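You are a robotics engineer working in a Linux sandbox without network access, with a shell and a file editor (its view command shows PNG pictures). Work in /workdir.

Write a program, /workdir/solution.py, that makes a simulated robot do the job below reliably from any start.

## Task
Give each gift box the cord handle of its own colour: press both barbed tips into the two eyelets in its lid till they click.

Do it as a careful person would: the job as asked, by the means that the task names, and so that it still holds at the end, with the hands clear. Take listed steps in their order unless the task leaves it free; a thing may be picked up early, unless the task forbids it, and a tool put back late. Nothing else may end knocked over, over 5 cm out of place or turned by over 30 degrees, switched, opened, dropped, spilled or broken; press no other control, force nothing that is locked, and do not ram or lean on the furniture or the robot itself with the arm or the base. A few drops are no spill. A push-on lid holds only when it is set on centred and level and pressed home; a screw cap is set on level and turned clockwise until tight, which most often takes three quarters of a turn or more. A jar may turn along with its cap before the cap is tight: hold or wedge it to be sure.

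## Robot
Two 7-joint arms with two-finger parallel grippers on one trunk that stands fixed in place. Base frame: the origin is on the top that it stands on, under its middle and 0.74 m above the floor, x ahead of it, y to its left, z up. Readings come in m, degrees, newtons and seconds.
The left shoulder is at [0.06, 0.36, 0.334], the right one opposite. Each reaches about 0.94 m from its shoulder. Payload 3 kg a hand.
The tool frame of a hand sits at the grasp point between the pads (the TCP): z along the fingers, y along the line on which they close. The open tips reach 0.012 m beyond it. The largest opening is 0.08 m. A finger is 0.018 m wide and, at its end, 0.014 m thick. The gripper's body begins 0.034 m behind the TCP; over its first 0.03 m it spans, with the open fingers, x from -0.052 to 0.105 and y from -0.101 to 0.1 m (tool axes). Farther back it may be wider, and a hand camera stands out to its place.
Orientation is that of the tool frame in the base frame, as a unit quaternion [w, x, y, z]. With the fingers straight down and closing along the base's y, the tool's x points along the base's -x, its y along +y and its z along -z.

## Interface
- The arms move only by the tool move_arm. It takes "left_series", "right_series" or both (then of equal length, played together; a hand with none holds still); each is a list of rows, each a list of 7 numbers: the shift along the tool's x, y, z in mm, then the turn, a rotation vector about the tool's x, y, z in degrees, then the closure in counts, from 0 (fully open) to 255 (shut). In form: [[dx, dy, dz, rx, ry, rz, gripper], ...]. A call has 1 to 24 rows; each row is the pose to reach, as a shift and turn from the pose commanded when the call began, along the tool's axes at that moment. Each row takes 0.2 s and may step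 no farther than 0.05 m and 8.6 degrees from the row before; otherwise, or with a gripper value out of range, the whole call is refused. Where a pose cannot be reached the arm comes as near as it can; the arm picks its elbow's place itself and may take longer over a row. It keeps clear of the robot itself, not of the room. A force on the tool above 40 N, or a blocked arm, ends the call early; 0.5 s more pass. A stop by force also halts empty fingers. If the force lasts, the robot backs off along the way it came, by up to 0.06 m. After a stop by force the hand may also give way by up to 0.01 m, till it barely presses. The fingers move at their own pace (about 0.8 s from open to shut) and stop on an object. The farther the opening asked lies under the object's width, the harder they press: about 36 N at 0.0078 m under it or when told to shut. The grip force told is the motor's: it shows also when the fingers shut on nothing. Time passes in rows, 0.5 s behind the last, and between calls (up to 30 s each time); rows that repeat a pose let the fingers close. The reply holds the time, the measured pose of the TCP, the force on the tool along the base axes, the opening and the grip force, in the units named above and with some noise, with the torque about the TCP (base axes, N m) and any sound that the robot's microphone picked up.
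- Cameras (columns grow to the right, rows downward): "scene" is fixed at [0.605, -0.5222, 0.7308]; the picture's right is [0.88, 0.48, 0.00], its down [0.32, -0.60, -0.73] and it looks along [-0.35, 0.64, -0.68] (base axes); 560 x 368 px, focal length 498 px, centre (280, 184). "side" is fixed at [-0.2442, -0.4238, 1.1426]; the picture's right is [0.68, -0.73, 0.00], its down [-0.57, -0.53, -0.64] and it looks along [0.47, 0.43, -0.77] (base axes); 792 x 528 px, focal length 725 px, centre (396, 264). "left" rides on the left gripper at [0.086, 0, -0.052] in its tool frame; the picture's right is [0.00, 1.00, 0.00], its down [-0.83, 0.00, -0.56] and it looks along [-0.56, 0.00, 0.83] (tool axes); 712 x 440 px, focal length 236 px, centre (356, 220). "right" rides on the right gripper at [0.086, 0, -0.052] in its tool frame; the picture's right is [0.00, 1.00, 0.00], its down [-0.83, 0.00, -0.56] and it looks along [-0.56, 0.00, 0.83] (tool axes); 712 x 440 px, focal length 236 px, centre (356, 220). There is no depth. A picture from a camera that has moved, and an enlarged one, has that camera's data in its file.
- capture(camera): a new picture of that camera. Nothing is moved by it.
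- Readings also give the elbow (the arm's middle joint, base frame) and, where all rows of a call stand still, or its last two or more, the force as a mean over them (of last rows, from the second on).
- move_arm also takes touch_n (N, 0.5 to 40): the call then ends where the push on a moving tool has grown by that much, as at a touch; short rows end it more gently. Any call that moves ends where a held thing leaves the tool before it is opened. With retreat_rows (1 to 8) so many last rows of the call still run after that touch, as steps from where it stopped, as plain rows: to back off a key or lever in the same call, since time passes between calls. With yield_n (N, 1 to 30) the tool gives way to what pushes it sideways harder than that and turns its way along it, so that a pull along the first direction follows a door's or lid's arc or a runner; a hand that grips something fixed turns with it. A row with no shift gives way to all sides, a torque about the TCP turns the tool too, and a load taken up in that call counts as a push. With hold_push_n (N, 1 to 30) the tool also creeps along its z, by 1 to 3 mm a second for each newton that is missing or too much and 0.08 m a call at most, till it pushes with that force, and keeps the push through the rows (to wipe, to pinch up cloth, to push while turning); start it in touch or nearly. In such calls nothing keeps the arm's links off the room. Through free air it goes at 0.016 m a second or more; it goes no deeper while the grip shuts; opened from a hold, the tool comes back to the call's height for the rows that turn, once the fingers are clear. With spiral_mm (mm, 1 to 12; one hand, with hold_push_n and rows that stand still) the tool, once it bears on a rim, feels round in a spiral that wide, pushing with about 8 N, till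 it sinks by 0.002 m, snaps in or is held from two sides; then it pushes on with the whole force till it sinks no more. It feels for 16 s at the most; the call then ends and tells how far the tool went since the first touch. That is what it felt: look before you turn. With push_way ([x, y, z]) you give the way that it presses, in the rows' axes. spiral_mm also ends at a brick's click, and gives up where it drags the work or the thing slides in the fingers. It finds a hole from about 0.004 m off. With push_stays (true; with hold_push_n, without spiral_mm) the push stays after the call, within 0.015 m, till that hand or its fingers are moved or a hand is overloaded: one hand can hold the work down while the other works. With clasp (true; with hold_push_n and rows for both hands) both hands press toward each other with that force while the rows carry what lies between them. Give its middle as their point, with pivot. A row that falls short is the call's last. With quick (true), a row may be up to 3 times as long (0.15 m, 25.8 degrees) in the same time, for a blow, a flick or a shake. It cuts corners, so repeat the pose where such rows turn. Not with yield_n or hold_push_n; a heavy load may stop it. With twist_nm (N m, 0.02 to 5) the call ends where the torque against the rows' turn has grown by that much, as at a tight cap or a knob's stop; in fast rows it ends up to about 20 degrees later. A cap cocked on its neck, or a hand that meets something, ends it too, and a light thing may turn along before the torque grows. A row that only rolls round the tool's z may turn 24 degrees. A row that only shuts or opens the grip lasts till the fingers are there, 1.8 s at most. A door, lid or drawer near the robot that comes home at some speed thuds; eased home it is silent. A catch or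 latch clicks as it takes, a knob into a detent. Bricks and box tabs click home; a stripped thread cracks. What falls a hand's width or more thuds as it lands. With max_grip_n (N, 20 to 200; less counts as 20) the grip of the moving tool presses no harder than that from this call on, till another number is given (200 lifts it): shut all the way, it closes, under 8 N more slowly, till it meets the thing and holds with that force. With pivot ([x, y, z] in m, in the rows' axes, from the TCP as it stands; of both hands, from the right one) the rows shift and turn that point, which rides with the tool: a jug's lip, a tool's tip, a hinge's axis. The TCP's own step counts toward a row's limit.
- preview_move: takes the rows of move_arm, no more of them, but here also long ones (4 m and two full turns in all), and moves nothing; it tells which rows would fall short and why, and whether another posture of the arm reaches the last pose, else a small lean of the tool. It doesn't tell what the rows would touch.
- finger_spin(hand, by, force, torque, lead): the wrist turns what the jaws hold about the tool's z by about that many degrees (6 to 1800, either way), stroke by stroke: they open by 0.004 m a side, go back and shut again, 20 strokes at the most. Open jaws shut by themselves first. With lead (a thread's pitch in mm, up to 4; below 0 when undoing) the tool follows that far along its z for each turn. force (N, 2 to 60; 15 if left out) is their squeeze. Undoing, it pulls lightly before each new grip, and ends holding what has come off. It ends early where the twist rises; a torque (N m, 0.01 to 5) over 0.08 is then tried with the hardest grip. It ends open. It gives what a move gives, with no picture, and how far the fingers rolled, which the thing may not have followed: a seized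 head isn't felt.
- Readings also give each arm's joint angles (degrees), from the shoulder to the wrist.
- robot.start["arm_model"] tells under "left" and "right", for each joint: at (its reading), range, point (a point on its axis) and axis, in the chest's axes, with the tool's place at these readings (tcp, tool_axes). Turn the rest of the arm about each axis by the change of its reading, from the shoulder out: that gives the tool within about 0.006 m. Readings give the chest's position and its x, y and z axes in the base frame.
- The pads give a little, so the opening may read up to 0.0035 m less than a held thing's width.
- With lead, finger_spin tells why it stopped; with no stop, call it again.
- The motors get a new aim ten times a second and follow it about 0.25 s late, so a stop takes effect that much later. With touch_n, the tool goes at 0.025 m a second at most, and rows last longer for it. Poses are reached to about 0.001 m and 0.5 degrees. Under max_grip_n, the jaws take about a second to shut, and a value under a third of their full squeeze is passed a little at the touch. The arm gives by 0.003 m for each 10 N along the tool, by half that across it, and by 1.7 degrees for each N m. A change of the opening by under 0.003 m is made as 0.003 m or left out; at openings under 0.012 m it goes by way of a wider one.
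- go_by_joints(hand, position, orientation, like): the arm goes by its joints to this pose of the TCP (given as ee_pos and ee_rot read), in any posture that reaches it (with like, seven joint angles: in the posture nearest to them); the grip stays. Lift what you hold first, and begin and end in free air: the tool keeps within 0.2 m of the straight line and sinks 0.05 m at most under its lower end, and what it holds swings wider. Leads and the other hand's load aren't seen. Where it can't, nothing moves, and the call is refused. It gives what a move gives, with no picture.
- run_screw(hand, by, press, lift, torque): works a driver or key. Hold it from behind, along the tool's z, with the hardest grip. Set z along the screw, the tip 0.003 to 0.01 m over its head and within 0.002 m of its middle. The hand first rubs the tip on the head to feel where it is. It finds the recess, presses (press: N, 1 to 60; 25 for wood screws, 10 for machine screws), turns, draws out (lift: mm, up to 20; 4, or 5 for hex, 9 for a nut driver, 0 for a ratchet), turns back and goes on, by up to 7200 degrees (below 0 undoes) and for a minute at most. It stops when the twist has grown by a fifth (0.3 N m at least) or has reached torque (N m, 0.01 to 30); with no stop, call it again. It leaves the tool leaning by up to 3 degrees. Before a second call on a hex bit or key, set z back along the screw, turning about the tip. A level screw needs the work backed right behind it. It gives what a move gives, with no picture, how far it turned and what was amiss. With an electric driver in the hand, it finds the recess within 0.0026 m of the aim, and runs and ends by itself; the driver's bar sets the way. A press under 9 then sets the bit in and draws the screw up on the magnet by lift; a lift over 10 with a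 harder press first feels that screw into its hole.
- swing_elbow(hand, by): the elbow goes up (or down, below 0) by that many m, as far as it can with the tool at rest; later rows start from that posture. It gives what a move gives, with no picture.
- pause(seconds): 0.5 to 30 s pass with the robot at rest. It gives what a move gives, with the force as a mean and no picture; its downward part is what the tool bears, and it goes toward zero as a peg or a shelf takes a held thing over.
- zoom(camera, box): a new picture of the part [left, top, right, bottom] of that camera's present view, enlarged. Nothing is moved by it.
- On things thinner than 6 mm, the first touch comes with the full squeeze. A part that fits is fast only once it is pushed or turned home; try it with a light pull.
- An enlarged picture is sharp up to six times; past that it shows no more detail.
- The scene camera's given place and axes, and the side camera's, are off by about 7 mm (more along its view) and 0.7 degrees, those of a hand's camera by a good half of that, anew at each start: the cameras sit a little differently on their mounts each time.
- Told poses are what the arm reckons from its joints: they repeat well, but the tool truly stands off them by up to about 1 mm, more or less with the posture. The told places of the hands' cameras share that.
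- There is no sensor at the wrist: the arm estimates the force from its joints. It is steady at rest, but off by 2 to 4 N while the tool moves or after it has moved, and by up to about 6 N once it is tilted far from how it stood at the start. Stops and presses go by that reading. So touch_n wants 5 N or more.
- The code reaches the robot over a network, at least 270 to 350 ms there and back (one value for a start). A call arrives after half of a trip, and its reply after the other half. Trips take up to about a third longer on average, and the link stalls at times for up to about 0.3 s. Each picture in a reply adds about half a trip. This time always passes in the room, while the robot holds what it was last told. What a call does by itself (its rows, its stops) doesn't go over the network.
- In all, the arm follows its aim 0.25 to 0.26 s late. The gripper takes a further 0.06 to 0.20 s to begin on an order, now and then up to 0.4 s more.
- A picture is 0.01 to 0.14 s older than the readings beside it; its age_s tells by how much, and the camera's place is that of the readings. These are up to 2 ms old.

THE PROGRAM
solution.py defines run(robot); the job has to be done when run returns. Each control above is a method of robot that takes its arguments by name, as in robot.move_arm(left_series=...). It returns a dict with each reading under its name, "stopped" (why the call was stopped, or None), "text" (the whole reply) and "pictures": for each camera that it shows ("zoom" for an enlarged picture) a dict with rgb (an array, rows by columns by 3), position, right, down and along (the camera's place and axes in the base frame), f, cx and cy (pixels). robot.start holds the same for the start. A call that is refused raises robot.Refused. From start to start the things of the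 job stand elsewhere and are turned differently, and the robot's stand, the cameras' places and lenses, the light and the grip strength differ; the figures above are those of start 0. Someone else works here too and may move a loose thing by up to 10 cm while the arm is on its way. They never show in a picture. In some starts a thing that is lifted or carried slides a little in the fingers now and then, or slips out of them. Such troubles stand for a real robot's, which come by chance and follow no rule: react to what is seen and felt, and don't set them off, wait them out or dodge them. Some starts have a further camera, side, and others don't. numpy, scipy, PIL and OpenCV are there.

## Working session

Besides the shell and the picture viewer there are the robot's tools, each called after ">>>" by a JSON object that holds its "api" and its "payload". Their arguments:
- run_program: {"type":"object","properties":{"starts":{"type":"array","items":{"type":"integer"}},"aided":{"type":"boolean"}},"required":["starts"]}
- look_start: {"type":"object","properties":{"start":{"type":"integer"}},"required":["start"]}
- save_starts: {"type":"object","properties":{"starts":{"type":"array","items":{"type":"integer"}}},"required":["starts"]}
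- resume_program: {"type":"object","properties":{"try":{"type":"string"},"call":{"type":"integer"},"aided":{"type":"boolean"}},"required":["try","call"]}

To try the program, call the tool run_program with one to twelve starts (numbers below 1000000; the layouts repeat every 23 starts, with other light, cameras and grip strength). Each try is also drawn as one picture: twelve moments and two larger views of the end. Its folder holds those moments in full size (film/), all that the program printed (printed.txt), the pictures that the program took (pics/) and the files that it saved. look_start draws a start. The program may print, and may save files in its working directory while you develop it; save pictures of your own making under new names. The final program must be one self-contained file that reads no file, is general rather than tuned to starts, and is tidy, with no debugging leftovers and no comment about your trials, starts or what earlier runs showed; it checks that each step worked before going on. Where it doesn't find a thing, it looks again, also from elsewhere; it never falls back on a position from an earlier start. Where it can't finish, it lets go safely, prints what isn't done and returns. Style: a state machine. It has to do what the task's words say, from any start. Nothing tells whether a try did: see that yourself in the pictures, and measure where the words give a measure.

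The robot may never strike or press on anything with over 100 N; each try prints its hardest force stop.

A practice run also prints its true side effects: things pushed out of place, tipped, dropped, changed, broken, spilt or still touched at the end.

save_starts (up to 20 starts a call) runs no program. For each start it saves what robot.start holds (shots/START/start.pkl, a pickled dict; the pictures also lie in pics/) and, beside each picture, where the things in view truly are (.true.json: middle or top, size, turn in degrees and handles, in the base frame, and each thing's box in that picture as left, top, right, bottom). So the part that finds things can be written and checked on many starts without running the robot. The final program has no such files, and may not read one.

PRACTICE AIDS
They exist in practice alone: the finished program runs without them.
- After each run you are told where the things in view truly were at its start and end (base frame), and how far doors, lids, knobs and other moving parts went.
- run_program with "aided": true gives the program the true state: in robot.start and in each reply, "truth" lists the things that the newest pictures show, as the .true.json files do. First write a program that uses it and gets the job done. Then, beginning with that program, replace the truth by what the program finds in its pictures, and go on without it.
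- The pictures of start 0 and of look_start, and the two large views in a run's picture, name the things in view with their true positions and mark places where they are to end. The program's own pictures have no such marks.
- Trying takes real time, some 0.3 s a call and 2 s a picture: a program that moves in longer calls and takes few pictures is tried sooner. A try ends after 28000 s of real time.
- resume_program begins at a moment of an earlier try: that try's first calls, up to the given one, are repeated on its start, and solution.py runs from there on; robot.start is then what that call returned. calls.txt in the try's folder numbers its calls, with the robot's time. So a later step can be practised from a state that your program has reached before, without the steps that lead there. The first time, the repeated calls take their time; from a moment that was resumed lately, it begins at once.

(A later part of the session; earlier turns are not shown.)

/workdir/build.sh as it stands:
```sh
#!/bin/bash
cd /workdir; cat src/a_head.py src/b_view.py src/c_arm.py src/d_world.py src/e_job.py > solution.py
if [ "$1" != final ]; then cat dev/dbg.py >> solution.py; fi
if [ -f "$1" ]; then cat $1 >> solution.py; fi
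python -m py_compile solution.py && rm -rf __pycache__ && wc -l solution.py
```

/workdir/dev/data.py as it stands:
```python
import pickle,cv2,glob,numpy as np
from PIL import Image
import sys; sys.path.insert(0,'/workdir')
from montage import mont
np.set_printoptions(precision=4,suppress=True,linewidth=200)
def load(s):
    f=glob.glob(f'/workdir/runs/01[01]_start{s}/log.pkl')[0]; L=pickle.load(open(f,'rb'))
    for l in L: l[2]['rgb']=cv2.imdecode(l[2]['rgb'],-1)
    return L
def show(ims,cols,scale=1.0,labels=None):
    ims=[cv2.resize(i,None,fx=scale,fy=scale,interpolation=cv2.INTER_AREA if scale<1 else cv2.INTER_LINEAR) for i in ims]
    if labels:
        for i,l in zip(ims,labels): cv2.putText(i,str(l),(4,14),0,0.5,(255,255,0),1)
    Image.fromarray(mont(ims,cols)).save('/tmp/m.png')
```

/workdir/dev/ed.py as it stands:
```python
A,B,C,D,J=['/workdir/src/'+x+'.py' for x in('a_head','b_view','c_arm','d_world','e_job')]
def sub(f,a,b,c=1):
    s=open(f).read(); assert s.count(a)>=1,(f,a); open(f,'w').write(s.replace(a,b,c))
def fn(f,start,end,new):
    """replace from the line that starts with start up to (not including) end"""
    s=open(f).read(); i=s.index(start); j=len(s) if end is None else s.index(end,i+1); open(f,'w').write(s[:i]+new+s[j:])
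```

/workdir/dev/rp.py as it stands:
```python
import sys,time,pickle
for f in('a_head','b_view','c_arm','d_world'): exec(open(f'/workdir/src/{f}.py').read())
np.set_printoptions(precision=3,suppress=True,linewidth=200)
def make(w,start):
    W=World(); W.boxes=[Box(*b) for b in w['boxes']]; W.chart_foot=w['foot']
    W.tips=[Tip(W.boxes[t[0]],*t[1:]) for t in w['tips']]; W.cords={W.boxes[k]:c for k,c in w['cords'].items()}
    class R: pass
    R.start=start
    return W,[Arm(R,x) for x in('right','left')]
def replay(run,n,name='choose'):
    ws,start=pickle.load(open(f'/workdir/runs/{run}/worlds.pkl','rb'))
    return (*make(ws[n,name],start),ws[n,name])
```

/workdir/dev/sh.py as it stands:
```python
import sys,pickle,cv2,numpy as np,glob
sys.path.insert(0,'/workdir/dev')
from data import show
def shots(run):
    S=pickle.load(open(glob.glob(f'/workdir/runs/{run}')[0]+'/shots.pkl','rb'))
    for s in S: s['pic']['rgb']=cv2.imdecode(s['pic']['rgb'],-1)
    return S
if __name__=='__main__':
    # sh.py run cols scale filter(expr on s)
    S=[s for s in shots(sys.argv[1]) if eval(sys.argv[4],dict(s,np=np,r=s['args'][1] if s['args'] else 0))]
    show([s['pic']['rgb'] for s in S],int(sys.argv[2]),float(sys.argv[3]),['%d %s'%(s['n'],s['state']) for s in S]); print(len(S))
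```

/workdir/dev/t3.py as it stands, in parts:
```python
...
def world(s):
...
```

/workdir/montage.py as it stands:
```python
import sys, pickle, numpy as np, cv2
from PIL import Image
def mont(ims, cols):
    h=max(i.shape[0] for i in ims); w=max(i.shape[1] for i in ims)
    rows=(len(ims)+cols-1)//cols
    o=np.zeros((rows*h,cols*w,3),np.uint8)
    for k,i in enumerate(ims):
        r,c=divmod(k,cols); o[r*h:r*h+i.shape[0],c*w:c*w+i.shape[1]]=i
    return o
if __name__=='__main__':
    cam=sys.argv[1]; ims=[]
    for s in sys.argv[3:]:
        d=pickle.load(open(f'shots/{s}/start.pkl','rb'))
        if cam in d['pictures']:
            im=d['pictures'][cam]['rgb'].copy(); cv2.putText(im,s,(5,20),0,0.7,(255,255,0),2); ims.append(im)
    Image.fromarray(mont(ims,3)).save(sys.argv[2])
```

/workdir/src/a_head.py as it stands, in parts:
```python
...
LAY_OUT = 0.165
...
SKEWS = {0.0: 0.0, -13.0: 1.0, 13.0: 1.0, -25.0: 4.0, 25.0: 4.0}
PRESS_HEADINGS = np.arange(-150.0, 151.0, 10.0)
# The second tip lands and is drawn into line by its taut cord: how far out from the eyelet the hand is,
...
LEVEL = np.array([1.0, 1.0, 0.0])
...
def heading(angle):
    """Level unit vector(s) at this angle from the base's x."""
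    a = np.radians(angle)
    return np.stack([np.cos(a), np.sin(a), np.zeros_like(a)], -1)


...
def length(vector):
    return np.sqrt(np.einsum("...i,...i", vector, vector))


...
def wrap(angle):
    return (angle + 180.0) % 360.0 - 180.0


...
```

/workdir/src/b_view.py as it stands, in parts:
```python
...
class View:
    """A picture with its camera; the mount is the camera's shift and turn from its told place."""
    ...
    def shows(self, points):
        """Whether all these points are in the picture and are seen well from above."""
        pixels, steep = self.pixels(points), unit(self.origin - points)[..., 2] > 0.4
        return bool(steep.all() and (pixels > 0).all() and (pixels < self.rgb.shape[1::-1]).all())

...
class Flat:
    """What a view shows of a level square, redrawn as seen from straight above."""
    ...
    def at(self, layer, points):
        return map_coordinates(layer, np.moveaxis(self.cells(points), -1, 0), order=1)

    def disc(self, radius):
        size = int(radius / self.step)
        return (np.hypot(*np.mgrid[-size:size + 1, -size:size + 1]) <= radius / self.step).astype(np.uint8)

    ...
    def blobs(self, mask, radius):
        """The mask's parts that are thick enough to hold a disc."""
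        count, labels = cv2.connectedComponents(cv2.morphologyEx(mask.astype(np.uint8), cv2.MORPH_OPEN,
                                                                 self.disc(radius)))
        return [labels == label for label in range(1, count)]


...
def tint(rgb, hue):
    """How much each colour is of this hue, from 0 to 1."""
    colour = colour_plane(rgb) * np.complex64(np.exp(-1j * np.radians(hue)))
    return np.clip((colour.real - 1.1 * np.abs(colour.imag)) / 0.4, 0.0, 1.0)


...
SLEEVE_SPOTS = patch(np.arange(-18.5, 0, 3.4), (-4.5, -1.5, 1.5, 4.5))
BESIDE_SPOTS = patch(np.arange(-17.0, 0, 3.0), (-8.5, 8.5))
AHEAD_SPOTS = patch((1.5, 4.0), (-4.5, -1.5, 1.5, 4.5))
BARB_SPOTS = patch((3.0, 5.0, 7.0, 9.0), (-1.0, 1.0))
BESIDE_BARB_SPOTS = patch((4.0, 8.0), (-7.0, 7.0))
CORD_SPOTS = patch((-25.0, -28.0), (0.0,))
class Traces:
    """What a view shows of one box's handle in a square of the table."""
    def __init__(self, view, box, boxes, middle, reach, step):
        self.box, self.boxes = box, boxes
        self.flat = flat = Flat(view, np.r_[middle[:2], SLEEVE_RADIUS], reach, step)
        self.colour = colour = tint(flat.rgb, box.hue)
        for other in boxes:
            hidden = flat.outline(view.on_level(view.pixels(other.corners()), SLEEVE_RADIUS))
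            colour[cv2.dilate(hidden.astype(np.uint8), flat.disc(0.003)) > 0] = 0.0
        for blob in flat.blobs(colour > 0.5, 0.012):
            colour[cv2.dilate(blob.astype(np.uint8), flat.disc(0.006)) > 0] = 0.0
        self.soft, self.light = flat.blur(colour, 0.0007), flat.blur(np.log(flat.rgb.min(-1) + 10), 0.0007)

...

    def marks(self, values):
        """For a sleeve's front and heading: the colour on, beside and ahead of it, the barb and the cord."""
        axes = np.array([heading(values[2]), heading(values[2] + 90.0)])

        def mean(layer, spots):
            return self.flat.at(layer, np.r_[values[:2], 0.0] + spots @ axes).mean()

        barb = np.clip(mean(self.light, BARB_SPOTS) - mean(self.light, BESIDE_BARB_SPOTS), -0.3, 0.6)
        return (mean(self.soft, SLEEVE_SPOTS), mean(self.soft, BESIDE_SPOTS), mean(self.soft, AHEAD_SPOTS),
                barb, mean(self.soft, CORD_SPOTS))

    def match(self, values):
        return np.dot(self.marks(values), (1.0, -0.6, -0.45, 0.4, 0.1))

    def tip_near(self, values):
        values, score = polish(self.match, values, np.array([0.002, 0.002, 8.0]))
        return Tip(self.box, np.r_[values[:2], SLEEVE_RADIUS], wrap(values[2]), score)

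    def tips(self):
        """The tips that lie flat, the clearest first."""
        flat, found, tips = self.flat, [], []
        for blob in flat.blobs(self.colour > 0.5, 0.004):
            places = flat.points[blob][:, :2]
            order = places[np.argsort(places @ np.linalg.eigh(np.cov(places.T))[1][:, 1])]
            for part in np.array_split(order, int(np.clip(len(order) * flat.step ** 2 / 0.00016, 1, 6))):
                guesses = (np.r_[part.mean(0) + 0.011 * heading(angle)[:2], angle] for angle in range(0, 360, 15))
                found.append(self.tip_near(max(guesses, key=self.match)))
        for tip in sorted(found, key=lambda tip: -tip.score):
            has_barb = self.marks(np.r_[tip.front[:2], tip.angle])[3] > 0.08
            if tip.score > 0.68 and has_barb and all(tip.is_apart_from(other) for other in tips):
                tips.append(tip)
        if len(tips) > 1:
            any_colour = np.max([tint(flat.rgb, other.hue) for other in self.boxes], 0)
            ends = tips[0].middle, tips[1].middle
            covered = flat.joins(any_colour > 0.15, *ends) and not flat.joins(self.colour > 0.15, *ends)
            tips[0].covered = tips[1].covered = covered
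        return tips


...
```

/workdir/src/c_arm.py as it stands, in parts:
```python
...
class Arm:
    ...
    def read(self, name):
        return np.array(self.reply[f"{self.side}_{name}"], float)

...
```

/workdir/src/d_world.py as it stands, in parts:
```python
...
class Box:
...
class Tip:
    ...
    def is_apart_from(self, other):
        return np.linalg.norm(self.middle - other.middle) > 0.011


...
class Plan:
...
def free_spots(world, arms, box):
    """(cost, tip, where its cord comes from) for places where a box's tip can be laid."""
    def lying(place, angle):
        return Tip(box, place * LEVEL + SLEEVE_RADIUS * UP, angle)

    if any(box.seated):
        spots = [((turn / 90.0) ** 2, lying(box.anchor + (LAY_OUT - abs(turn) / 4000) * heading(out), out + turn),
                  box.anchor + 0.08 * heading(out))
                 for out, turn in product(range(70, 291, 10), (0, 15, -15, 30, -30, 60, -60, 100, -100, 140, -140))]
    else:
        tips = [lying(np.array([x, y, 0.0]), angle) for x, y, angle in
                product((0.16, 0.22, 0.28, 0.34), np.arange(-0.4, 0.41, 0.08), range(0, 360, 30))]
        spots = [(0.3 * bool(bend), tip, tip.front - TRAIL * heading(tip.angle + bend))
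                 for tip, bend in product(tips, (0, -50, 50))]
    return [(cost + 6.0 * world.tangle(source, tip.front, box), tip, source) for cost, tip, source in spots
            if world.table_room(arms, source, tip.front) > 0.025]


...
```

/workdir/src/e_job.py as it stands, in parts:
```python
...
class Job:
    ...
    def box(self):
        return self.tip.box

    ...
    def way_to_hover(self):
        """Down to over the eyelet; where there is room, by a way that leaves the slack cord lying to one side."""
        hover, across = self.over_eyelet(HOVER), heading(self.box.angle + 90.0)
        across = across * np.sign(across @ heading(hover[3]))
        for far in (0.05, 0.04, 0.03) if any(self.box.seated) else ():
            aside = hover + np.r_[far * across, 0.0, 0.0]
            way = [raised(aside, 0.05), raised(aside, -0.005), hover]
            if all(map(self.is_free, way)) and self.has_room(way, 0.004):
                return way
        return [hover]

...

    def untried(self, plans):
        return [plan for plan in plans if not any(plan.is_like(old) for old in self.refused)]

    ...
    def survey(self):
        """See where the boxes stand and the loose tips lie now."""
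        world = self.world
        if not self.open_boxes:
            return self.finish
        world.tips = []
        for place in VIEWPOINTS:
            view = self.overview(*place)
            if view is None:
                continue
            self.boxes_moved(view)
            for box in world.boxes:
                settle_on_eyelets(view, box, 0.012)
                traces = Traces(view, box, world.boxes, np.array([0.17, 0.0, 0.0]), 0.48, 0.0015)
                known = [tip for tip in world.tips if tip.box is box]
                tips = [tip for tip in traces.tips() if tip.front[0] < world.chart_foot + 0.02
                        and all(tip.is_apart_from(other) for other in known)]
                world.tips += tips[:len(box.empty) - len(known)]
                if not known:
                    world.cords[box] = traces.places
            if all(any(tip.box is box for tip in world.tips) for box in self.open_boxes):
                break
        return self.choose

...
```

```bash
cd /workdir; cat dev/odd.py | head -30; for r in 021 022 023 024; do for d in runs/${r}_*; do echo "$(basename $d) $(tail -1 $d/printed.txt | cut -c1-200)"; done; done
```

```text
"""odd.py run pattern : print the log of the states that match a pattern of state letters"""
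import sys,re
short = dict(survey='S', choose='c', approach='a', grasp='g', carry='C', locate_eyelet='l', line_up='u', aim='m', reseat='X', put_away='A', press='P', lay_down='L', regrip='R', let_go='o', finish='F', drag='D', shake_off='H', pinch='p')
def blocks(run):
    out=[]
    for l in open(f'/workdir/runs/{run}/log.txt').read().split('\n'):
        if re.match(r'[a-z_]+ @',l): out.append([short.get(l.split()[0],'?'),[l]])
        elif out: out[-1][1].append(l)
    return out
if __name__=='__main__':
  for run in sys.argv[2:]:
    Bk=blocks(run); seq=''.join(b[0] for b in Bk)
    for m in re.finditer(sys.argv[1],seq):
        print('==',run,m.start(),m.group())
        a,b=m.span(1) if m.groups() else m.span()
        for blk in Bk[a:b]:
            for l in blk[1]:
                if re.search('zoom|capture|cpu|is in reach',l): continue
                l=re.sub(r' n\d+ \[[^]]*\]','',l); l=re.sub(r'like \[[^]]*\]','',l); l=re.sub(' +',' ',l).replace('move_arm','mv').replace('go_by_joints','gj')
                print(l[:230])
021_start23 463 s ScagClumPo ScagClumPo ScagClumPo ScagClumPo ScagCLRgClumPo ScagCLRgClumCo ScScSF [2, 2, 1]
021_start24 514 s ScagCLRgClumPo ScagClumPo ScagClumPo ScagCLRgClumPo ScagClumPmPmPo ScagCLRgClumPXPo SF [2, 2, 2]
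021_start25 413 s ScagClumPo ScagClumPo ScagClumPo ScagClumPo ScagClumPo ScagClumPo SF [2, 2, 2]
021_start26 387 s ScagClumPo ScagClumPo ScagClumPo ScagClumPo ScagClumPo ScagClumPo SF [2, 2, 2]
021_start27 500 s ScagClumPo ScagClumPo ScagCLRgClumPo ScagCLRgClumPo ScagClumPo ScagClumPo SF [2, 2, 2]
021_start28 518 s ScagClumPo ScagClumPo ScagClumPo ScagCLRgCLRgClumPo ScagCLo ScagCLRgClumPo ScagClumPo SF [2, 2, 2]
021_start29 403 s ScagClumPo ScagCLRgClumPo ScagClumPo ScagClumPo ScagClumPo ScagClumPo SF [2, 2, 2]
021_start30 491 s ScagClumPo ScagCLRgClumPo ScagClumPo ScagCLRgClumPo ScagCLRgClumPo ScagClumPo SF [2, 2, 2]
021_start32 467 s ScacagCLRgClumPo ScagClumPo ScagCLRgClumPo ScagClumPo ScagClumPo ScagClumPo SF [2, 2, 2]
021_start33 451 s ScagClumPo ScagCLRgClumPo ScagClumPo ScagClumPo ScagClumPo ScagCLRgClumPo SF [2, 2, 2]
021_start34 789 s ScagClumPmPmPmPmPmPmPmPmPAo ScagClumPo ScagCLRgClumPo ScagClumPo ScagCLRgClumPo ScagClumPmPmPmPmPmPXo ScagClumPmPmPmPmPo ScagCLRgCAo ScScagClumPXPXPXo ScSF [1, 2, 2]
021_start77 841 s ScagClumPo ScagClumPo ScagCLRgClumPmPmPmPmPmPmPmPmPAo ScagClumPo ScagCLo ScagCLo ScagCLo ScagCLo ScagCLo ScagCLRgClumPo ScagCLo ScagCLRgClCo ScagCLRgClumPo ScScSF [2, 1, 2]
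022_start23 550 s ScagClumPo ScagClumPo ScagClumPo Scao ScagCLRgClumPo ScagCLRgClumPo ScagCLRgClumPo SF [2, 2, 2]
022_start28 562 s ScagClumPo ScagClumPo ScagClumPo ScagCLRgClumPo ScagCLo ScagCLRgClumPo ScagCLRgClumPo SF [2, 2, 2]
022_start34 632 s ScagClumPkumPo ScagCLRgClumPo ScagClumPo ScagCLRgo ScagClumPo ScagCClumPkumPXPo ScagCLRgClumPXo ScScSF [1, 2, 2]
022_start47 553 s ScagCLRgClumPo ScagCLRgClumPkumPo ScagClumPo ScagCLRgClumPo ScagClumPo ScagCLRgClumPo SF [2, 2, 2]
022_start48 497 s ScagClumPo ScagCLRgClumPo ScagClumPo ScagCLRgClumPo ScagClumPo ScagCLRgClumPo SF [2, 2, 2]
022_start49 497 s ScagClumPo ScagClumPo ScagClumPo ScagClumPXPo ScagClumPkumPo ScagCLRgClumPo SF [2, 2, 2]
022_start50 537 s ScagClumPo ScagClumPo ScagCLRgCCClumPo ScagCLRgClumPo ScagClumPo ScagClumPo SF [2, 2, 2]
022_start51 638 s ScagClumPo ScagClumPo ScagClumPo ScagCLRgClumPo ScagCLo ScacacagCLo ScagCLRgClumPo ScagCLRgClumPo SF [2, 2, 2]
022_start52 572 s ScagClumPXPo ScagClumPo ScagCLRgClumPo ScagClumPo ScagCLo ScagCLRgClumPo ScagClumPo SF [2, 2, 2]
022_start53 519 s ScagClumPo ScagClumPo ScagCLRgClumPo ScagClumPo ScagCLRgClumPo ScagClumPo SF [2, 2, 2]
022_start55 558 s ScagClumPo ScagClumPo ScacagCLRgClumPo ScagCLRgClumPo ScagCLRgClumPo ScagCLRgClumPo SF [2, 2, 2]
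022_start77 676 s ScagClumPo ScagCLRgClumPo ScagCLRgClumPo ScagCLRgClumPo ScagCLRgClumPo ScagCLRgo ScagCLRgo ScacagCLo ScagCLRgClumPo SF [2, 2, 2]
023_start23 588 s ScagCClumPXPo ScagCLRgClumPkumPo ScagClumPo ScagCLRgClumPo ScagCLRgClumPo ScagCLRgClumPo SF [2, 2, 2]
023_start34 586 s ScagClumPkumPo ScagCLRgClumPo ScagClumPo ScagCLRgClumPo ScagCClumPkumPo ScagCLRgClumPkumPmPo SF [2, 2, 2]
023_start53 554 s ScagClumPXPo ScagClumPo ScagCLRgClumPo ScagCLRgClumPo ScagCLRgClumPo ScagClumPo SF [2, 2, 2]
023_start70 523 s ScagCLRgClumPo ScagCLRgClumPo ScagClumPo ScagClumPo ScagClumPo ScagClumPXPo SF [2, 2, 2]
023_start71 499 s ScagClumPo ScagClumPo ScagClumPo ScagCLRgClumPo ScagClumPXPXPo ScagCLRgClumPo SF [2, 2, 2]
023_start72 481 s ScagClumPo ScagClumPo ScagClumPo ScagClumPo ScagClumPo ScagCLRgClumPXPo SF [2, 2, 2]
023_start73 496 s ScagClumPo ScagClumPo ScagCLRgClumPo ScagCLRgo ScagClumPo ScagClumPo ScScSF [2, 1, 2]
023_start74 568 s ScagClumPo ScagClumPo ScagClumPo ScagCLRgClumPo ScagCLo ScagCLRgClumPo ScagCLRgClumPo SF [2, 2, 2]
023_start75 427 s ScagClumPo ScagCLRgClumPo ScagClumPo ScagClumPo ScagClumPo ScScSF [2, 2, 1]
023_start77 544 s ScagClumPo ScagCLRgClumPo ScagCLRgClumPo ScagCLRgClumPo ScagCLRgClumPo ScacacacacacacacacacacacacacacacSF [1, 2, 2]
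023_start78 536 s ScagClumPo ScagClumPo ScacagCLRgClumPo ScagClumPo ScacagCLRgClumPo ScagClumPo SF [2, 2, 2]
023_start79 481 s ScagClClumPo ScagClumPo ScagClumPo ScagClumPo ScagClumPo ScagClumPkumPo SF [2, 2, 2]
024_start100 589 s ScagClumPo ScagClumPo ScagCLRgClumPo ScagCLRgClumPo ScagCLRgClumPXPo ScagCLRgCLRgClumPo SF [2, 2, 2]
024_start101 566 s ScacagClumPkumPo ScagCLRgClumPo ScagClumPo ScagClumPo ScagCClumPo ScagCLRgClumPo SF [2, 2, 2]
024_start102 464 s ScagCClumPo ScagClumPo ScagClumPo ScagClumPo ScagClumPo ScagClumPo SF [2, 2, 2]
024_start103 601 s ScagClumPo ScagCLRgClumPo ScagClumPo ScagCLRgCAo ScagClumPo ScagCClumPo ScagCLRgClumPo SF [2, 2, 2]
024_start73 616 s ScagClumPo ScagClumPo ScagCAo ScagClumPo ScagCLRgClCLRgClumPo ScagClumPo ScagCLRgClumPo SF [2, 2, 2]
024_start75 553 s ScagClumPo ScagCLRgClumPo ScagClumPo Scao ScagClumPo ScagCClumPo ScagCLRgClumPo SF [2, 2, 2]
024_start77 510 s ScagClumPo ScagCLRgClumPo ScagCLRgClumPo ScagCLRgClumPo ScagCLRgClumPo ScScSF [1, 2, 2]
024_start80 497 s ScagCClumPo ScagCLRgClumPo ScagClumPo ScagClumPo ScagClumPo ScagCLRgClumPo SF [2, 2, 2]
024_start92 510 s ScagClumPo ScagClumPo ScagClumPo ScagClumPo ScagCLRgClumPo ScagClumPo SF [2, 2, 2]
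024_start93 606 s ScagCLRgClumPo ScagCLRgClumPo ScagClumPo ScagClumCLRgClumPo ScagClumPo ScagCLRgClumPo SF [2, 2, 2]
024_start94 491 s ScagClumPo ScagClumPo ScagClumPo ScagClumPo ScagClumPo ScagCLRgClumPo SF [2, 2, 2]
024_start97 544 s ScagClumPo ScagClumPo ScagCAo ScagClumPo ScagClumPo ScagClumPXPo ScagClumPo SF [2, 2, 2]
```

```bash
cd /workdir; cp -r src /tmp/src_026; cat > dev/x7.py <<'E'
import sys,glob; sys.path.insert(0,'/workdir/dev')
from rp import *
from sh import shots
from collections import Counter
C=Counter(); E=[]; t0=time.time()
names=lambda h:'pink' if abs(h+20)<25 else 'green' if h>0 else 'purple'
for pat in sys.argv[1:]:
  for d in sorted(glob.glob(f'/workdir/runs/{pat}*')):
    run=d.split('/')[-1]
    S=pickle.load(open(d+'/shots.pkl','rb'))
    for s in S:
        if s['state']!='survey' or not s['truth']: continue
        s['pic']['rgb']=cv2.imdecode(s['pic']['rgb'],-1)
        v=View(s['pic'],s['mount']); B=[Box(*b) for b in s['boxes']]
        for b in B:
            if not b.empty: continue
            tt=[t for t in s['truth'] if names(b.hue)+' cord tip' in t['name'] and t['centre'][2]<0.02 and v.shows(np.array(t['centre']))]
            found=[t for t in Traces(v,b,B,np.array([0.17,0,0]),0.48,0.0015).tips() if t.front[0]<s['foot']+0.02]
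            used=set()
            for t in tt:
                m=[(k,f) for k,f in enumerate(found) if length((f.front-0.006*heading(f.angle)-t['centre'])[:2])<0.009]
                if not m: C['miss']+=1; print(run,s['n'],'miss',t['name'],t['centre']); continue
                k,f=m[0]; used.add(k); e=abs(wrap(2*(f.angle-t['yaw']-90)))/2; E.append(e); C['hit']+=1
                if e>18: print(run,s['n'],'angle',round(e),round(f.score,2))
            for k,f in enumerate(found):
                if k not in used: C['false',k<len(b.empty)]+=1; print(run,s['n'],'false',k,f.front.round(3),round(f.score,2))
print(C,np.percentile(E,[50,90,99]),time.time()-t0)
E
OMP_NUM_THREADS=1 python dev/x7.py 023 024 025 026 | tail -30
```

```text
023_start72 235 miss purple cord tip [0.273, 0.216, 0.007]
023_start73 194 false 1 [ 0.4   -0.149  0.006] 0.71
023_start73 236 false 1 [ 0.4   -0.149  0.006] 0.73
023_start73 281 false 1 [ 0.401 -0.15   0.006] 0.76
024_start103 129 miss pink cord tip [0.288, -0.128, 0.007]
025_start103 198 false 1 [ 0.471 -0.036  0.006] 0.71
026_start103 29 miss pink cord tip [0.288, -0.128, 0.007]
026_start103 151 false 1 [ 0.48  -0.034  0.006] 0.69
026_start103 180 miss pink cord tip [0.352, -0.053, 0.007]
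026_start103 182 false 0 [ 0.422 -0.051  0.006] 0.76
Counter({'hit': 690, ('false', False): 5, 'miss': 4, ('false', True): 1}) [0.7814 1.8664 3.7225] 71.22208261489868
```

```bash
cd /workdir; python - <<'E'
import sys; sys.path.insert(0,'dev')
from ed import *
fn(B,'    def marks(self, values):','    def tip_near','''    def marks(self, values):
        """For sleeves' fronts and headings: the colour on, beside and ahead of each, the barb and the cord."""
        axes = np.stack([heading(values[..., 2]), heading(values[..., 2] + 90.0)], -2)

        def mean(layer, spots):
            return self.flat.at(layer, values[..., None, :] * LEVEL + spots @ axes).mean(-1)

        barb = np.clip(mean(self.light, BARB_SPOTS) - mean(self.light, BESIDE_BARB_SPOTS), -0.3, 0.6)
        return np.stack([mean(self.soft, SLEEVE_SPOTS), mean(self.soft, BESIDE_SPOTS), mean(self.soft, AHEAD_SPOTS),
                         barb, mean(self.soft, CORD_SPOTS)], -1)

    def match(self, values):
        return self.marks(values) @ (1.0, -0.6, -0.45, 0.4, 0.1)

''')
sub(B,'''                guesses = (np.r_[part.mean(0) + 0.011 * heading(angle)[:2], angle] for angle in range(0, 360, 15))
                found.append(self.tip_near(max(guesses, key=self.match)))
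''','''                middles = part[::len(part) // 60 + 1]
                guesses = np.vstack([np.c_[middles + 0.011 * heading(angle)[:2], np.full(len(middles), angle)]
                                     for angle in range(0, 360, 15)])
                found.append(self.tip_near(guesses[self.match(guesses).argmax()]))
''')
sub(J,'for far in (0.05, 0.04, 0.03) if any','for far in (0.05, 0.04, 0.03, -0.05, -0.04, -0.03) if any')
sub(D,'''        spots = [((turn / 90.0) ** 2, lying(box.anchor + (LAY_OUT - abs(turn) / 4000) * heading(out), out + turn),
                  box.anchor + 0.08 * heading(out))
                 for out, turn in product(range(70, 291, 10), (0, 15, -15, 30, -30, 60, -60, 100, -100, 140, -140))]
''','''        turns = LAY_TURNS + (DOUBLING_TURNS if box.mishaps > 4 else ())
        spots = [((turn / 90.0) ** 2, lying(box.anchor + (LAY_OUT - abs(turn) / 4000) * heading(out), out + turn),
                  box.anchor + 0.08 * heading(out)) for out, turn in product(range(70, 291, 10), turns)]
''')
sub(A,'PRESS_HEADINGS =','''# How far from its cord's way a tethered tip may be laid; turned farther, it may get the cord between the pads.
LAY_TURNS = (0, 15, -15, 30, -30, 60, -60, 100, -100)
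DOUBLING_TURNS = (125, -125, 140, -140)
PRESS_HEADINGS =''')
sub(J,'''                world.tips += tips[:len(box.empty) - len(known)]
''','''                world.tips += sorted(tips, key=self.tries_at)[:len(box.empty) - len(known)]
''')
sub(J,'''    def untried(self, plans):''','''    def tries_at(self, tip):
        return sum(not tip.is_apart_from(plan.about) for plan in self.tried)

    def untried(self, plans):''')
E
OMP_NUM_THREADS=1 python dev/x7.py 023 024 025 026 | tail -40
```

```text
023_start72 235 miss purple cord tip [0.273, 0.216, 0.007]
023_start73 194 false 1 [ 0.4   -0.149  0.006] 0.71
023_start73 236 false 1 [ 0.4   -0.149  0.006] 0.73
023_start73 281 false 1 [ 0.401 -0.15   0.006] 0.76
024_start73 178 false 1 [ 0.443 -0.159  0.006] 0.72
025_start103 198 false 1 [ 0.473 -0.036  0.006] 0.71
025_start103 198 false 2 [ 0.453 -0.041  0.006] 0.68
026_start103 29 miss pink cord tip [0.288, -0.128, 0.007]
026_start103 151 false 1 [ 0.48  -0.034  0.006] 0.69
026_start103 180 angle 20 0.84
026_start103 182 false 0 [ 0.434 -0.05   0.006] 0.81
Counter({'hit': 692, ('false', False): 7, 'miss': 2, ('false', True): 1}) [0.7643 1.9214 3.6084] 67.74650478363037
```

```bash
cd /workdir; cat > dev/x8.py <<'E'
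import sys; sys.path.insert(0,'/workdir/dev')
from rp import *
from sh import shots
from data import show
ims=[];lab=[]
for run,n,hue,x,y in eval(sys.argv[1]):
    s=[s for s in shots(run) if s['n']==n][0]
    v=View(s['pic'],s['mount']); B=[Box(*b) for b in s['boxes']]; b=min(B,key=lambda b:abs(wrap(b.hue-hue)))
    T=Traces(v,b,B,np.array([0.17,0,0]),0.48,0.0015); c=np.array([x,y,0.006])
    F=Flat(v,c,0.06,0.0003); ims.append(F.rgb.astype(np.uint8)[::-1,::-1].copy())
    T2=Traces(v,b,B,c,0.06,0.0003); ims.append(np.dstack([(T2.colour*255).astype(np.uint8)[::-1,::-1]]*3)); lab+=['%s %d'%(run,n),'']
    ts=[T.tip_near(np.r_[c[:2]+d*heading(a)[:2],a]) for a in range(0,360,30) for d in (0,0.006)]; t=max(ts,key=lambda t:t.score)
    print(run,n,t.front.round(3),round(t.angle),round(t.score,2),np.round(T.marks(np.r_[t.front[:2],t.angle]),2))
show(ims,6,0.55,lab)
E
python dev/x8.py "[('023_start72',235,-80,.273,.216),('026_start103',29,-20,.288,-.128),('023_start73',281,133,.401,-.15),('024_start73',178,133,.443,-.159),('026_start103',182,-20,.434,-.05),('026_start103',151,-20,.48,-.034)]"
```

```text
023_start72 235 [0.268 0.215 0.006] -149 0.94 [0.66 0.03 0.03 0.6  0.8 ]
026_start103 29 [ 0.295 -0.125  0.006] -1 0.68 [0.56 0.32 0.04 0.6  0.84]
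023_start73 281 [ 0.402 -0.152  0.006] -175 0.24 [0.  0.  0.  0.6 0. ]
024_start73 178 [ 0.443 -0.157  0.006] 0 0.24 [0.  0.  0.  0.6 0. ]
026_start103 182 [ 0.434 -0.05   0.006] -1 0.81 [0.58 0.   0.04 0.4  0.92]
026_start103 151 [ 0.48  -0.034  0.006] 18 0.69 [0.52 0.   0.14 0.36 0.95]
```

View /tmp/m.png

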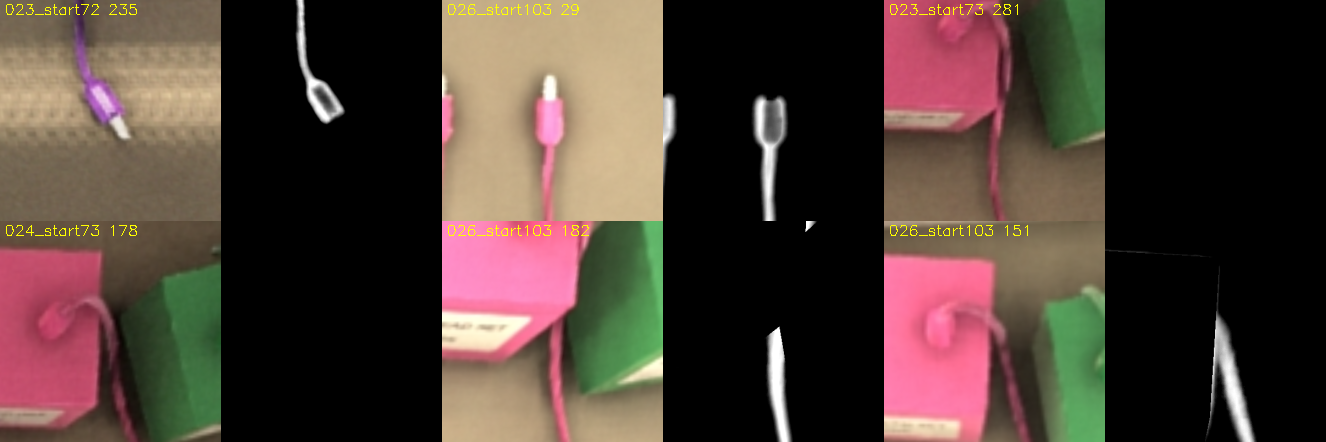

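```bash
cd /workdir; python - <<'E'
import sys; sys.path.insert(0,'dev')
from ed import *
sub(B,'''        self.colour = colour = tint(flat.rgb, box.hue)
''','''        self.colour = colour = tint(flat.rgb, box.hue)
        glare = flat.rgb.max(-1) > 235
        colour[glare] = cv2.morphologyEx(colour, cv2.MORPH_CLOSE, flat.disc(0.005))[glare]
''')
s=open('dev/x7.py').read()
s=s.replace("found=[t for t in Traces(v,b,B,np.array([0.17,0,0]),0.48,0.0015).tips() if","T=Traces(v,b,B,np.array([0.17,0,0]),0.48,0.0015); mk=lambda f:np.r_[f.score,T.marks(np.r_[f.front[:2],f.angle])]\n            found=[t for t in T.tips() if")
s=s.replace("E.append(e);","E.append(e); M.append(mk(f));").replace("E=[];","E=[]; M=[];").replace("round(f.score,2))\nprint","mk(f).round(2))\nprint")
s+="print(np.percentile(M,[0,0.5,2,10,50,98,100],axis=0))\n"
open('dev/x7.py','w').write(s)
E
(OMP_NUM_THREADS=1 python dev/x7.py 020 021 022 > /tmp/a.txt &  OMP_NUM_THREADS=1 python dev/x7.py 023 024 025 026 > /tmp/b.txt; wait); tail -40 /tmp/a.txt; tail -30 /tmp/b.txt
```

```text
020_start31 221 false 1 [0.342 0.185 0.006] [0.69 0.46 0.   0.11 0.46 0.92]
020_start31 348 false 1 [0.351 0.189 0.006] [0.72 0.39 0.   0.   0.6  0.86]
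021_start33 66 miss purple cord tip [0.318, -0.095, 0.007]
021_start33 66 false 1 [ 0.297 -0.093  0.006] [0.79 0.79 0.06 0.21 0.1  0.81]
021_start34 112 miss green cord tip [0.348, -0.394, 0.007]
021_start34 112 false 1 [ 0.334 -0.4    0.006] [1.15 0.85 0.02 0.04 0.6  0.86]
021_start34 112 false 2 [ 0.423 -0.19   0.006] [0.73 0.42 0.   0.01 0.59 0.78]
021_start77 487 miss pink cord tip [0.391, 0.073, 0.006]
021_start77 489 miss pink cord tip [0.391, 0.073, 0.006]
021_start77 491 miss pink cord tip [0.391, 0.073, 0.006]
021_start77 542 miss pink cord tip [0.391, 0.073, 0.006]
021_start77 544 miss pink cord tip [0.391, 0.073, 0.006]
021_start77 546 miss pink cord tip [0.391, 0.073, 0.006]
021_start77 549 miss pink cord tip [0.391, 0.073, 0.006]
021_start77 551 miss pink cord tip [0.391, 0.073, 0.006]
021_start77 553 miss pink cord tip [0.391, 0.073, 0.006]
022_start34 81 false 1 [ 0.424 -0.193  0.006] [0.74 0.55 0.08 0.06 0.6  0.15]
022_start34 197 angle 18 0.84
022_start34 197 false 1 [ 0.451 -0.043  0.006] [0.7  0.6  0.   0.53 0.6  0.94]
022_start50 170 false 1 [ 0.448 -0.015  0.006] [0.7  0.51 0.02 0.05 0.32 0.94]
022_start52 236 miss green cord tip [0.402, -0.472, 0.006]
022_start52 240 miss green cord tip [0.402, -0.472, 0.006]
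022_start52 244 miss green cord tip [0.402, -0.472, 0.006]
022_start52 295 miss green cord tip [0.402, -0.472, 0.006]
022_start52 299 miss green cord tip [0.402, -0.472, 0.006]
022_start52 303 miss green cord tip [0.402, -0.472, 0.006]
Counter({'hit': 838, 'miss': 17, ('false', False): 6, ('false', True): 2}) [0.8142 1.8879 3.1513] 99.84043717384338
[[0.8399 0.6741 0.002  0.0087 0.4962 0.4245]
 [0.9792 0.7182 0.0041 0.0103 0.5447 0.4686]
 [1.0043 0.7905 0.0073 0.0136 0.6    0.6059]
 [1.0758 0.8577 0.0173 0.0199 0.6    0.7225]
 [1.1675 0.9407 0.0695 0.0368 0.6    0.9301]
 [1.261  0.9734 0.3885 0.0977 0.6    0.9922]
 [1.2778 0.9877 0.5523 0.1696 0.6    0.9988]]
023_start72 235 miss purple cord tip [0.273, 0.216, 0.007]
023_start73 194 false 1 [ 0.4   -0.149  0.006] [0.71 0.52 0.01 0.03 0.3  0.93]
023_start73 236 false 1 [ 0.4   -0.149  0.006] [0.73 0.56 0.01 0.02 0.22 0.98]
023_start73 281 false 1 [ 0.401 -0.15   0.006] [0.76 0.57 0.01 0.02 0.29 0.92]
024_start73 178 false 1 [ 0.443 -0.159  0.006] [0.72 0.48 0.   0.21 0.6  0.88]
025_start103 198 false 1 [ 0.473 -0.036  0.006] [0.71 0.52 0.   0.18 0.47 0.89]
025_start103 198 false 2 [ 0.453 -0.041  0.006] [0.68 0.65 0.01 0.65 0.6  0.91]
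026_start103 151 false 1 [ 0.48  -0.034  0.006] [0.69 0.52 0.   0.14 0.36 0.95]
026_start103 182 false 1 [ 0.434 -0.05   0.006] [0.81 0.58 0.   0.04 0.4  0.92]
Counter({'hit': 693, ('false', False): 8, 'miss': 1}) [0.7641 1.8898 3.534 ] 75.21471405029297
[[0.8135 0.6062 0.0047 0.0086 0.5242 0.3777]
 [0.8801 0.6957 0.007  0.0112 0.5646 0.5076]
 [0.9784 0.7298 0.0099 0.0158 0.6    0.5851]
 [1.0578 0.8541 0.0169 0.0219 0.6    0.7076]
 [1.1584 0.9348 0.0782 0.0366 0.6    0.9146]
 [1.2547 0.9723 0.4002 0.0931 0.6    0.9959]
 [1.2681 0.9837 0.4839 0.1388 0.6    0.9987]]
```

```bash
cd /workdir; python dev/x8.py "[('023_start72',235,-80,.273,.216),('021_start33',66,-80,.318,-.095),('021_start77',487,-20,.391,.073),('021_start77',546,-20,.391,.073),('022_start52',236,133,.402,-.472),('021_start34',112,133,.348,-.394)]"
```

```text
023_start72 235 [0.268 0.214 0.006] -149 1.01 [0.72 0.03 0.03 0.6  0.79]
021_start33 66 [ 0.325 -0.096  0.006] -14 1.22 [0.93 0.05 0.02 0.6  0.88]
021_start77 487 [0.393 0.071 0.006] 111 0.5 [0.3  0.01 0.01 0.32 0.72]
021_start77 546 [0.399 0.068 0.006] -40 0.24 [0.  0.  0.  0.6 0. ]
022_start52 236 [ 0.403 -0.48   0.006] -77 0.94 [0.87 0.01 0.   0.   0.76]
021_start34 112 [ 0.334 -0.4    0.006] -121 1.15 [0.85 0.02 0.03 0.6  0.87]
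```

View /tmp/m.png

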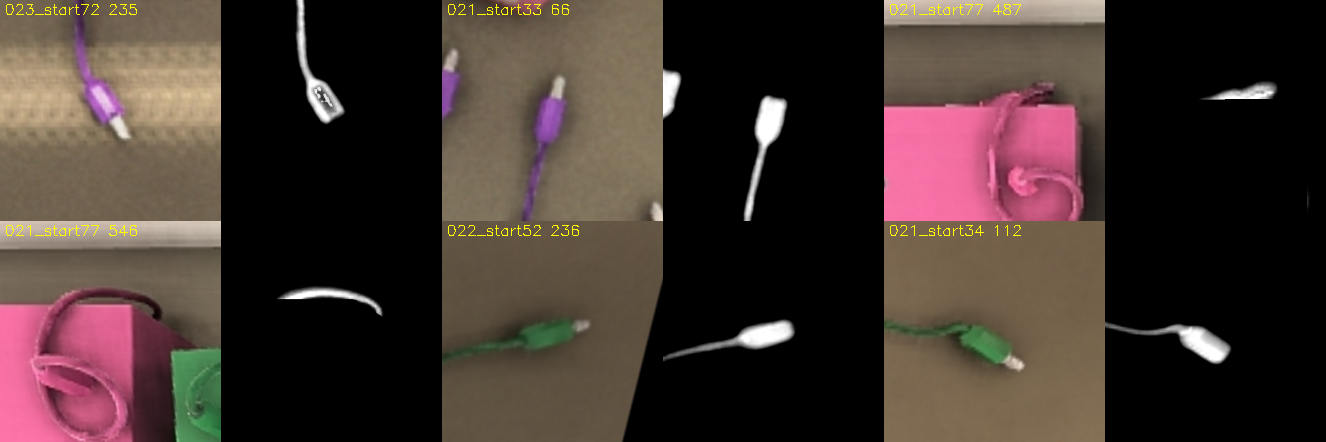

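```bash
cd /workdir; cat > /tmp/d.py <<'E'
import sys; sys.path.insert(0,'/workdir/dev')
from rp import *
from sh import shots
s=[s for s in shots('021_start33') if s['n']==66][0]
v=View(s['pic'],s['mount']); B=[Box(*b) for b in s['boxes']]; b=min(B,key=lambda b:abs(wrap(b.hue+80)))
T=Traces(v,b,B,np.array([0.17,0,0]),0.48,0.0015); flat=T.flat
for blob in flat.blobs(T.colour>.5,.004):
    p=flat.points[blob][:,:2]; print(len(p),p.min(0),p.max(0))
print([(t.front,t.angle,t.score) for t in T.tips()], s['foot'])
E
python /tmp/d.py
```

```text
139 [ 0.3005 -0.1005] [ 0.3245 -0.0855]
141 [ 0.314  -0.0435] [ 0.338  -0.0285]
284 [0.6005 0.405 ] [0.6155 0.453 ]
[(array([ 0.3391, -0.038 ,  0.0063]), np.float64(-13.590327473078105), np.float64(1.2170916469767692)), (array([0.6103, 0.4028, 0.0063]), np.float64(-84.7366472474929), np.float64(1.0953585885465145)), (array([0.6119, 0.4533, 0.0063]), np.float64(79.81101304466131), np.float64(1.04830586835742)), (array([ 0.2966, -0.0925,  0.0063]), np.float64(-179.854372917089), np.float64(0.7865001522004604))] 0.5022411579088596
```

```bash
cd /workdir; cat >> /tmp/d.py <<'E'
blob=flat.blobs(T.colour>.5,.004)[0]; part=flat.points[blob][:,:2]
order = part[np.argsort(part @ np.linalg.eigh(np.cov(part.T))[1][:, 1])]
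for mid in (order[::3],part):
    g=np.vstack([np.c_[mid + 0.011 * heading(a)[:2], np.full(len(mid), a)] for a in range(0, 360, 15)])
    m=T.match(g); k=np.argsort(-m)[:3]; print(g[k],m[k]); t=T.tip_near(g[k[0]]); print(t.front,t.angle,t.score)
E
python /tmp/d.py | tail -12; grep -n "middles" -B6 -A12 src/b_view.py | head -40
```

```text
139 [ 0.3005 -0.1005] [ 0.3245 -0.0855]
141 [ 0.314  -0.0435] [ 0.338  -0.0285]
284 [0.6005 0.405 ] [0.6155 0.453 ]
[(array([ 0.3391, -0.038 ,  0.0063]), np.float64(-13.590327473078105), np.float64(1.2170916469767692)), (array([0.6103, 0.4028, 0.0063]), np.float64(-84.7366472474929), np.float64(1.0953585885465145)), (array([0.6119, 0.4533, 0.0063]), np.float64(79.81101304466131), np.float64(1.04830586835742)), (array([ 0.2966, -0.0925,  0.0063]), np.float64(-179.854372917089), np.float64(0.7865001522004604))] 0.5022411579088596
[[  0.297   -0.093  180.    ]
 [  0.2955  -0.093  180.    ]
 [  0.3186  -0.0958 345.    ]] [0.7784 0.7605 0.7335]
[ 0.2966 -0.0925  0.0063] -179.854372917089 0.7865001522004604
[[  0.3246  -0.0958 345.    ]
 [  0.3231  -0.0958 345.    ]
 [  0.3246  -0.0973 345.    ]] [1.1916 1.1604 1.1539]
[ 0.3249 -0.0962  0.0063] -13.49686104305556 1.2177697231061757
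226-        """The tips that lie flat, the clearest first."""
227-        flat, found, tips = self.flat, [], []
228-        for blob in flat.blobs(self.colour > 0.5, 0.004):
229-            places = flat.points[blob][:, :2]
230-            order = places[np.argsort(places @ np.linalg.eigh(np.cov(places.T))[1][:, 1])]
231-            for part in np.array_split(order, int(np.clip(len(order) * flat.step ** 2 / 0.00016, 1, 6))):
232:                middles = part[::len(part) // 60 + 1]
233:                guesses = np.vstack([np.c_[middles + 0.011 * heading(angle)[:2], np.full(len(middles), angle)]
234-                                     for angle in range(0, 360, 15)])
235-                found.append(self.tip_near(guesses[self.match(guesses).argmax()]))
236-        for tip in sorted(found, key=lambda tip: -tip.score):
237-            has_barb = self.marks(np.r_[tip.front[:2], tip.angle])[3] > 0.08
238-            if tip.score > 0.68 and has_barb and all(tip.is_apart_from(other) for other in tips):
239-                tips.append(tip)
240-        if len(tips) > 1:
241-            any_colour = np.max([tint(flat.rgb, other.hue) for other in self.boxes], 0)
242-            ends = tips[0].middle, tips[1].middle
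243-            covered = flat.joins(any_colour > 0.15, *ends) and not flat.joins(self.colour > 0.15, *ends)
244-            tips[0].covered = tips[1].covered = covered
245-        return tips
```

```bash
cd /workdir; python - <<'E'
import sys; sys.path.insert(0,'dev')
from ed import *
sub(B,'''                middles = part[::len(part) // 60 + 1]
                guesses = np.vstack([np.c_[middles + 0.011 * heading(angle)[:2], np.full(len(middles), angle)]
''','''                guesses = np.vstack([np.c_[part + 0.011 * heading(angle)[:2], np.full(len(part), angle)]
''')
sub(B,'''            has_barb = self.marks(np.r_[tip.front[:2], tip.angle])[3] > 0.08
            if tip.score > 0.68 and has_barb and all(tip.is_apart_from(other) for other in tips):
''','''            sleeve, _, _, barb, _ = self.marks(np.r_[tip.front[:2], tip.angle])
            if tip.score > 0.72 and sleeve > 0.58 and barb > 0.1 and all(map(tip.is_apart_from, tips)):
''')
sub(B,'flat.rgb.max(-1) > 235','flat.rgb.max(-1) > 210')
sub(J,'np.array([0.17, 0.0, 0.0]), 0.48, 0.0015)','np.array([0.1, 0.0, 0.0]), 0.55, 0.0015)')
E
sed -i 's/np.array(\[0.17,0,0\]),0.48/np.array([0.1,0,0]),0.55/' dev/x7.py dev/x8.py
(OMP_NUM_THREADS=1 python dev/x7.py 020 021 022 > /tmp/a.txt &  OMP_NUM_THREADS=1 python dev/x7.py 023 024 025 026 > /tmp/b.txt; wait); grep -v 021_start77 /tmp/a.txt | tail -30; tail -30 /tmp/b.txt
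```

```text
021_start34 112 miss green cord tip [0.348, -0.394, 0.007]
021_start34 112 false 1 [ 0.334 -0.399  0.006] [1.15 0.85 0.02 0.02 0.6  0.86]
Counter({'hit': 845, 'miss': 10, ('false', True): 1}) [0.858  1.9258 3.3334] 135.39289116859436
[[0.8973 0.6747 0.0025 0.0065 0.5029 0.4234]
 [0.9822 0.7191 0.0042 0.0118 0.5518 0.4793]
 [1.0106 0.7889 0.007  0.0153 0.6    0.6063]
 [1.0769 0.8551 0.017  0.0209 0.6    0.7222]
 [1.1666 0.9415 0.0688 0.0363 0.6    0.9311]
 [1.2633 0.9724 0.3835 0.0997 0.6    0.9928]
 [1.2756 0.9857 0.5382 0.1376 0.6    0.9995]]
Counter({'hit': 694}) [0.7931 2.0468 3.8743] 102.42720794677734
[[0.835  0.6366 0.0059 0.0072 0.5336 0.3175]
 [0.8968 0.6977 0.0063 0.0116 0.567  0.526 ]
 [0.9772 0.7394 0.0096 0.0153 0.5998 0.5973]
 [1.0604 0.8523 0.0167 0.0214 0.6    0.7036]
 [1.1575 0.9344 0.0762 0.0368 0.6    0.9153]
 [1.2538 0.9712 0.3834 0.0918 0.6    0.9949]
 [1.2743 0.979  0.4992 0.1561 0.6    0.9999]]
```

```bash
cd /workdir; ./build.sh
```

```text
1805 solution.py
```

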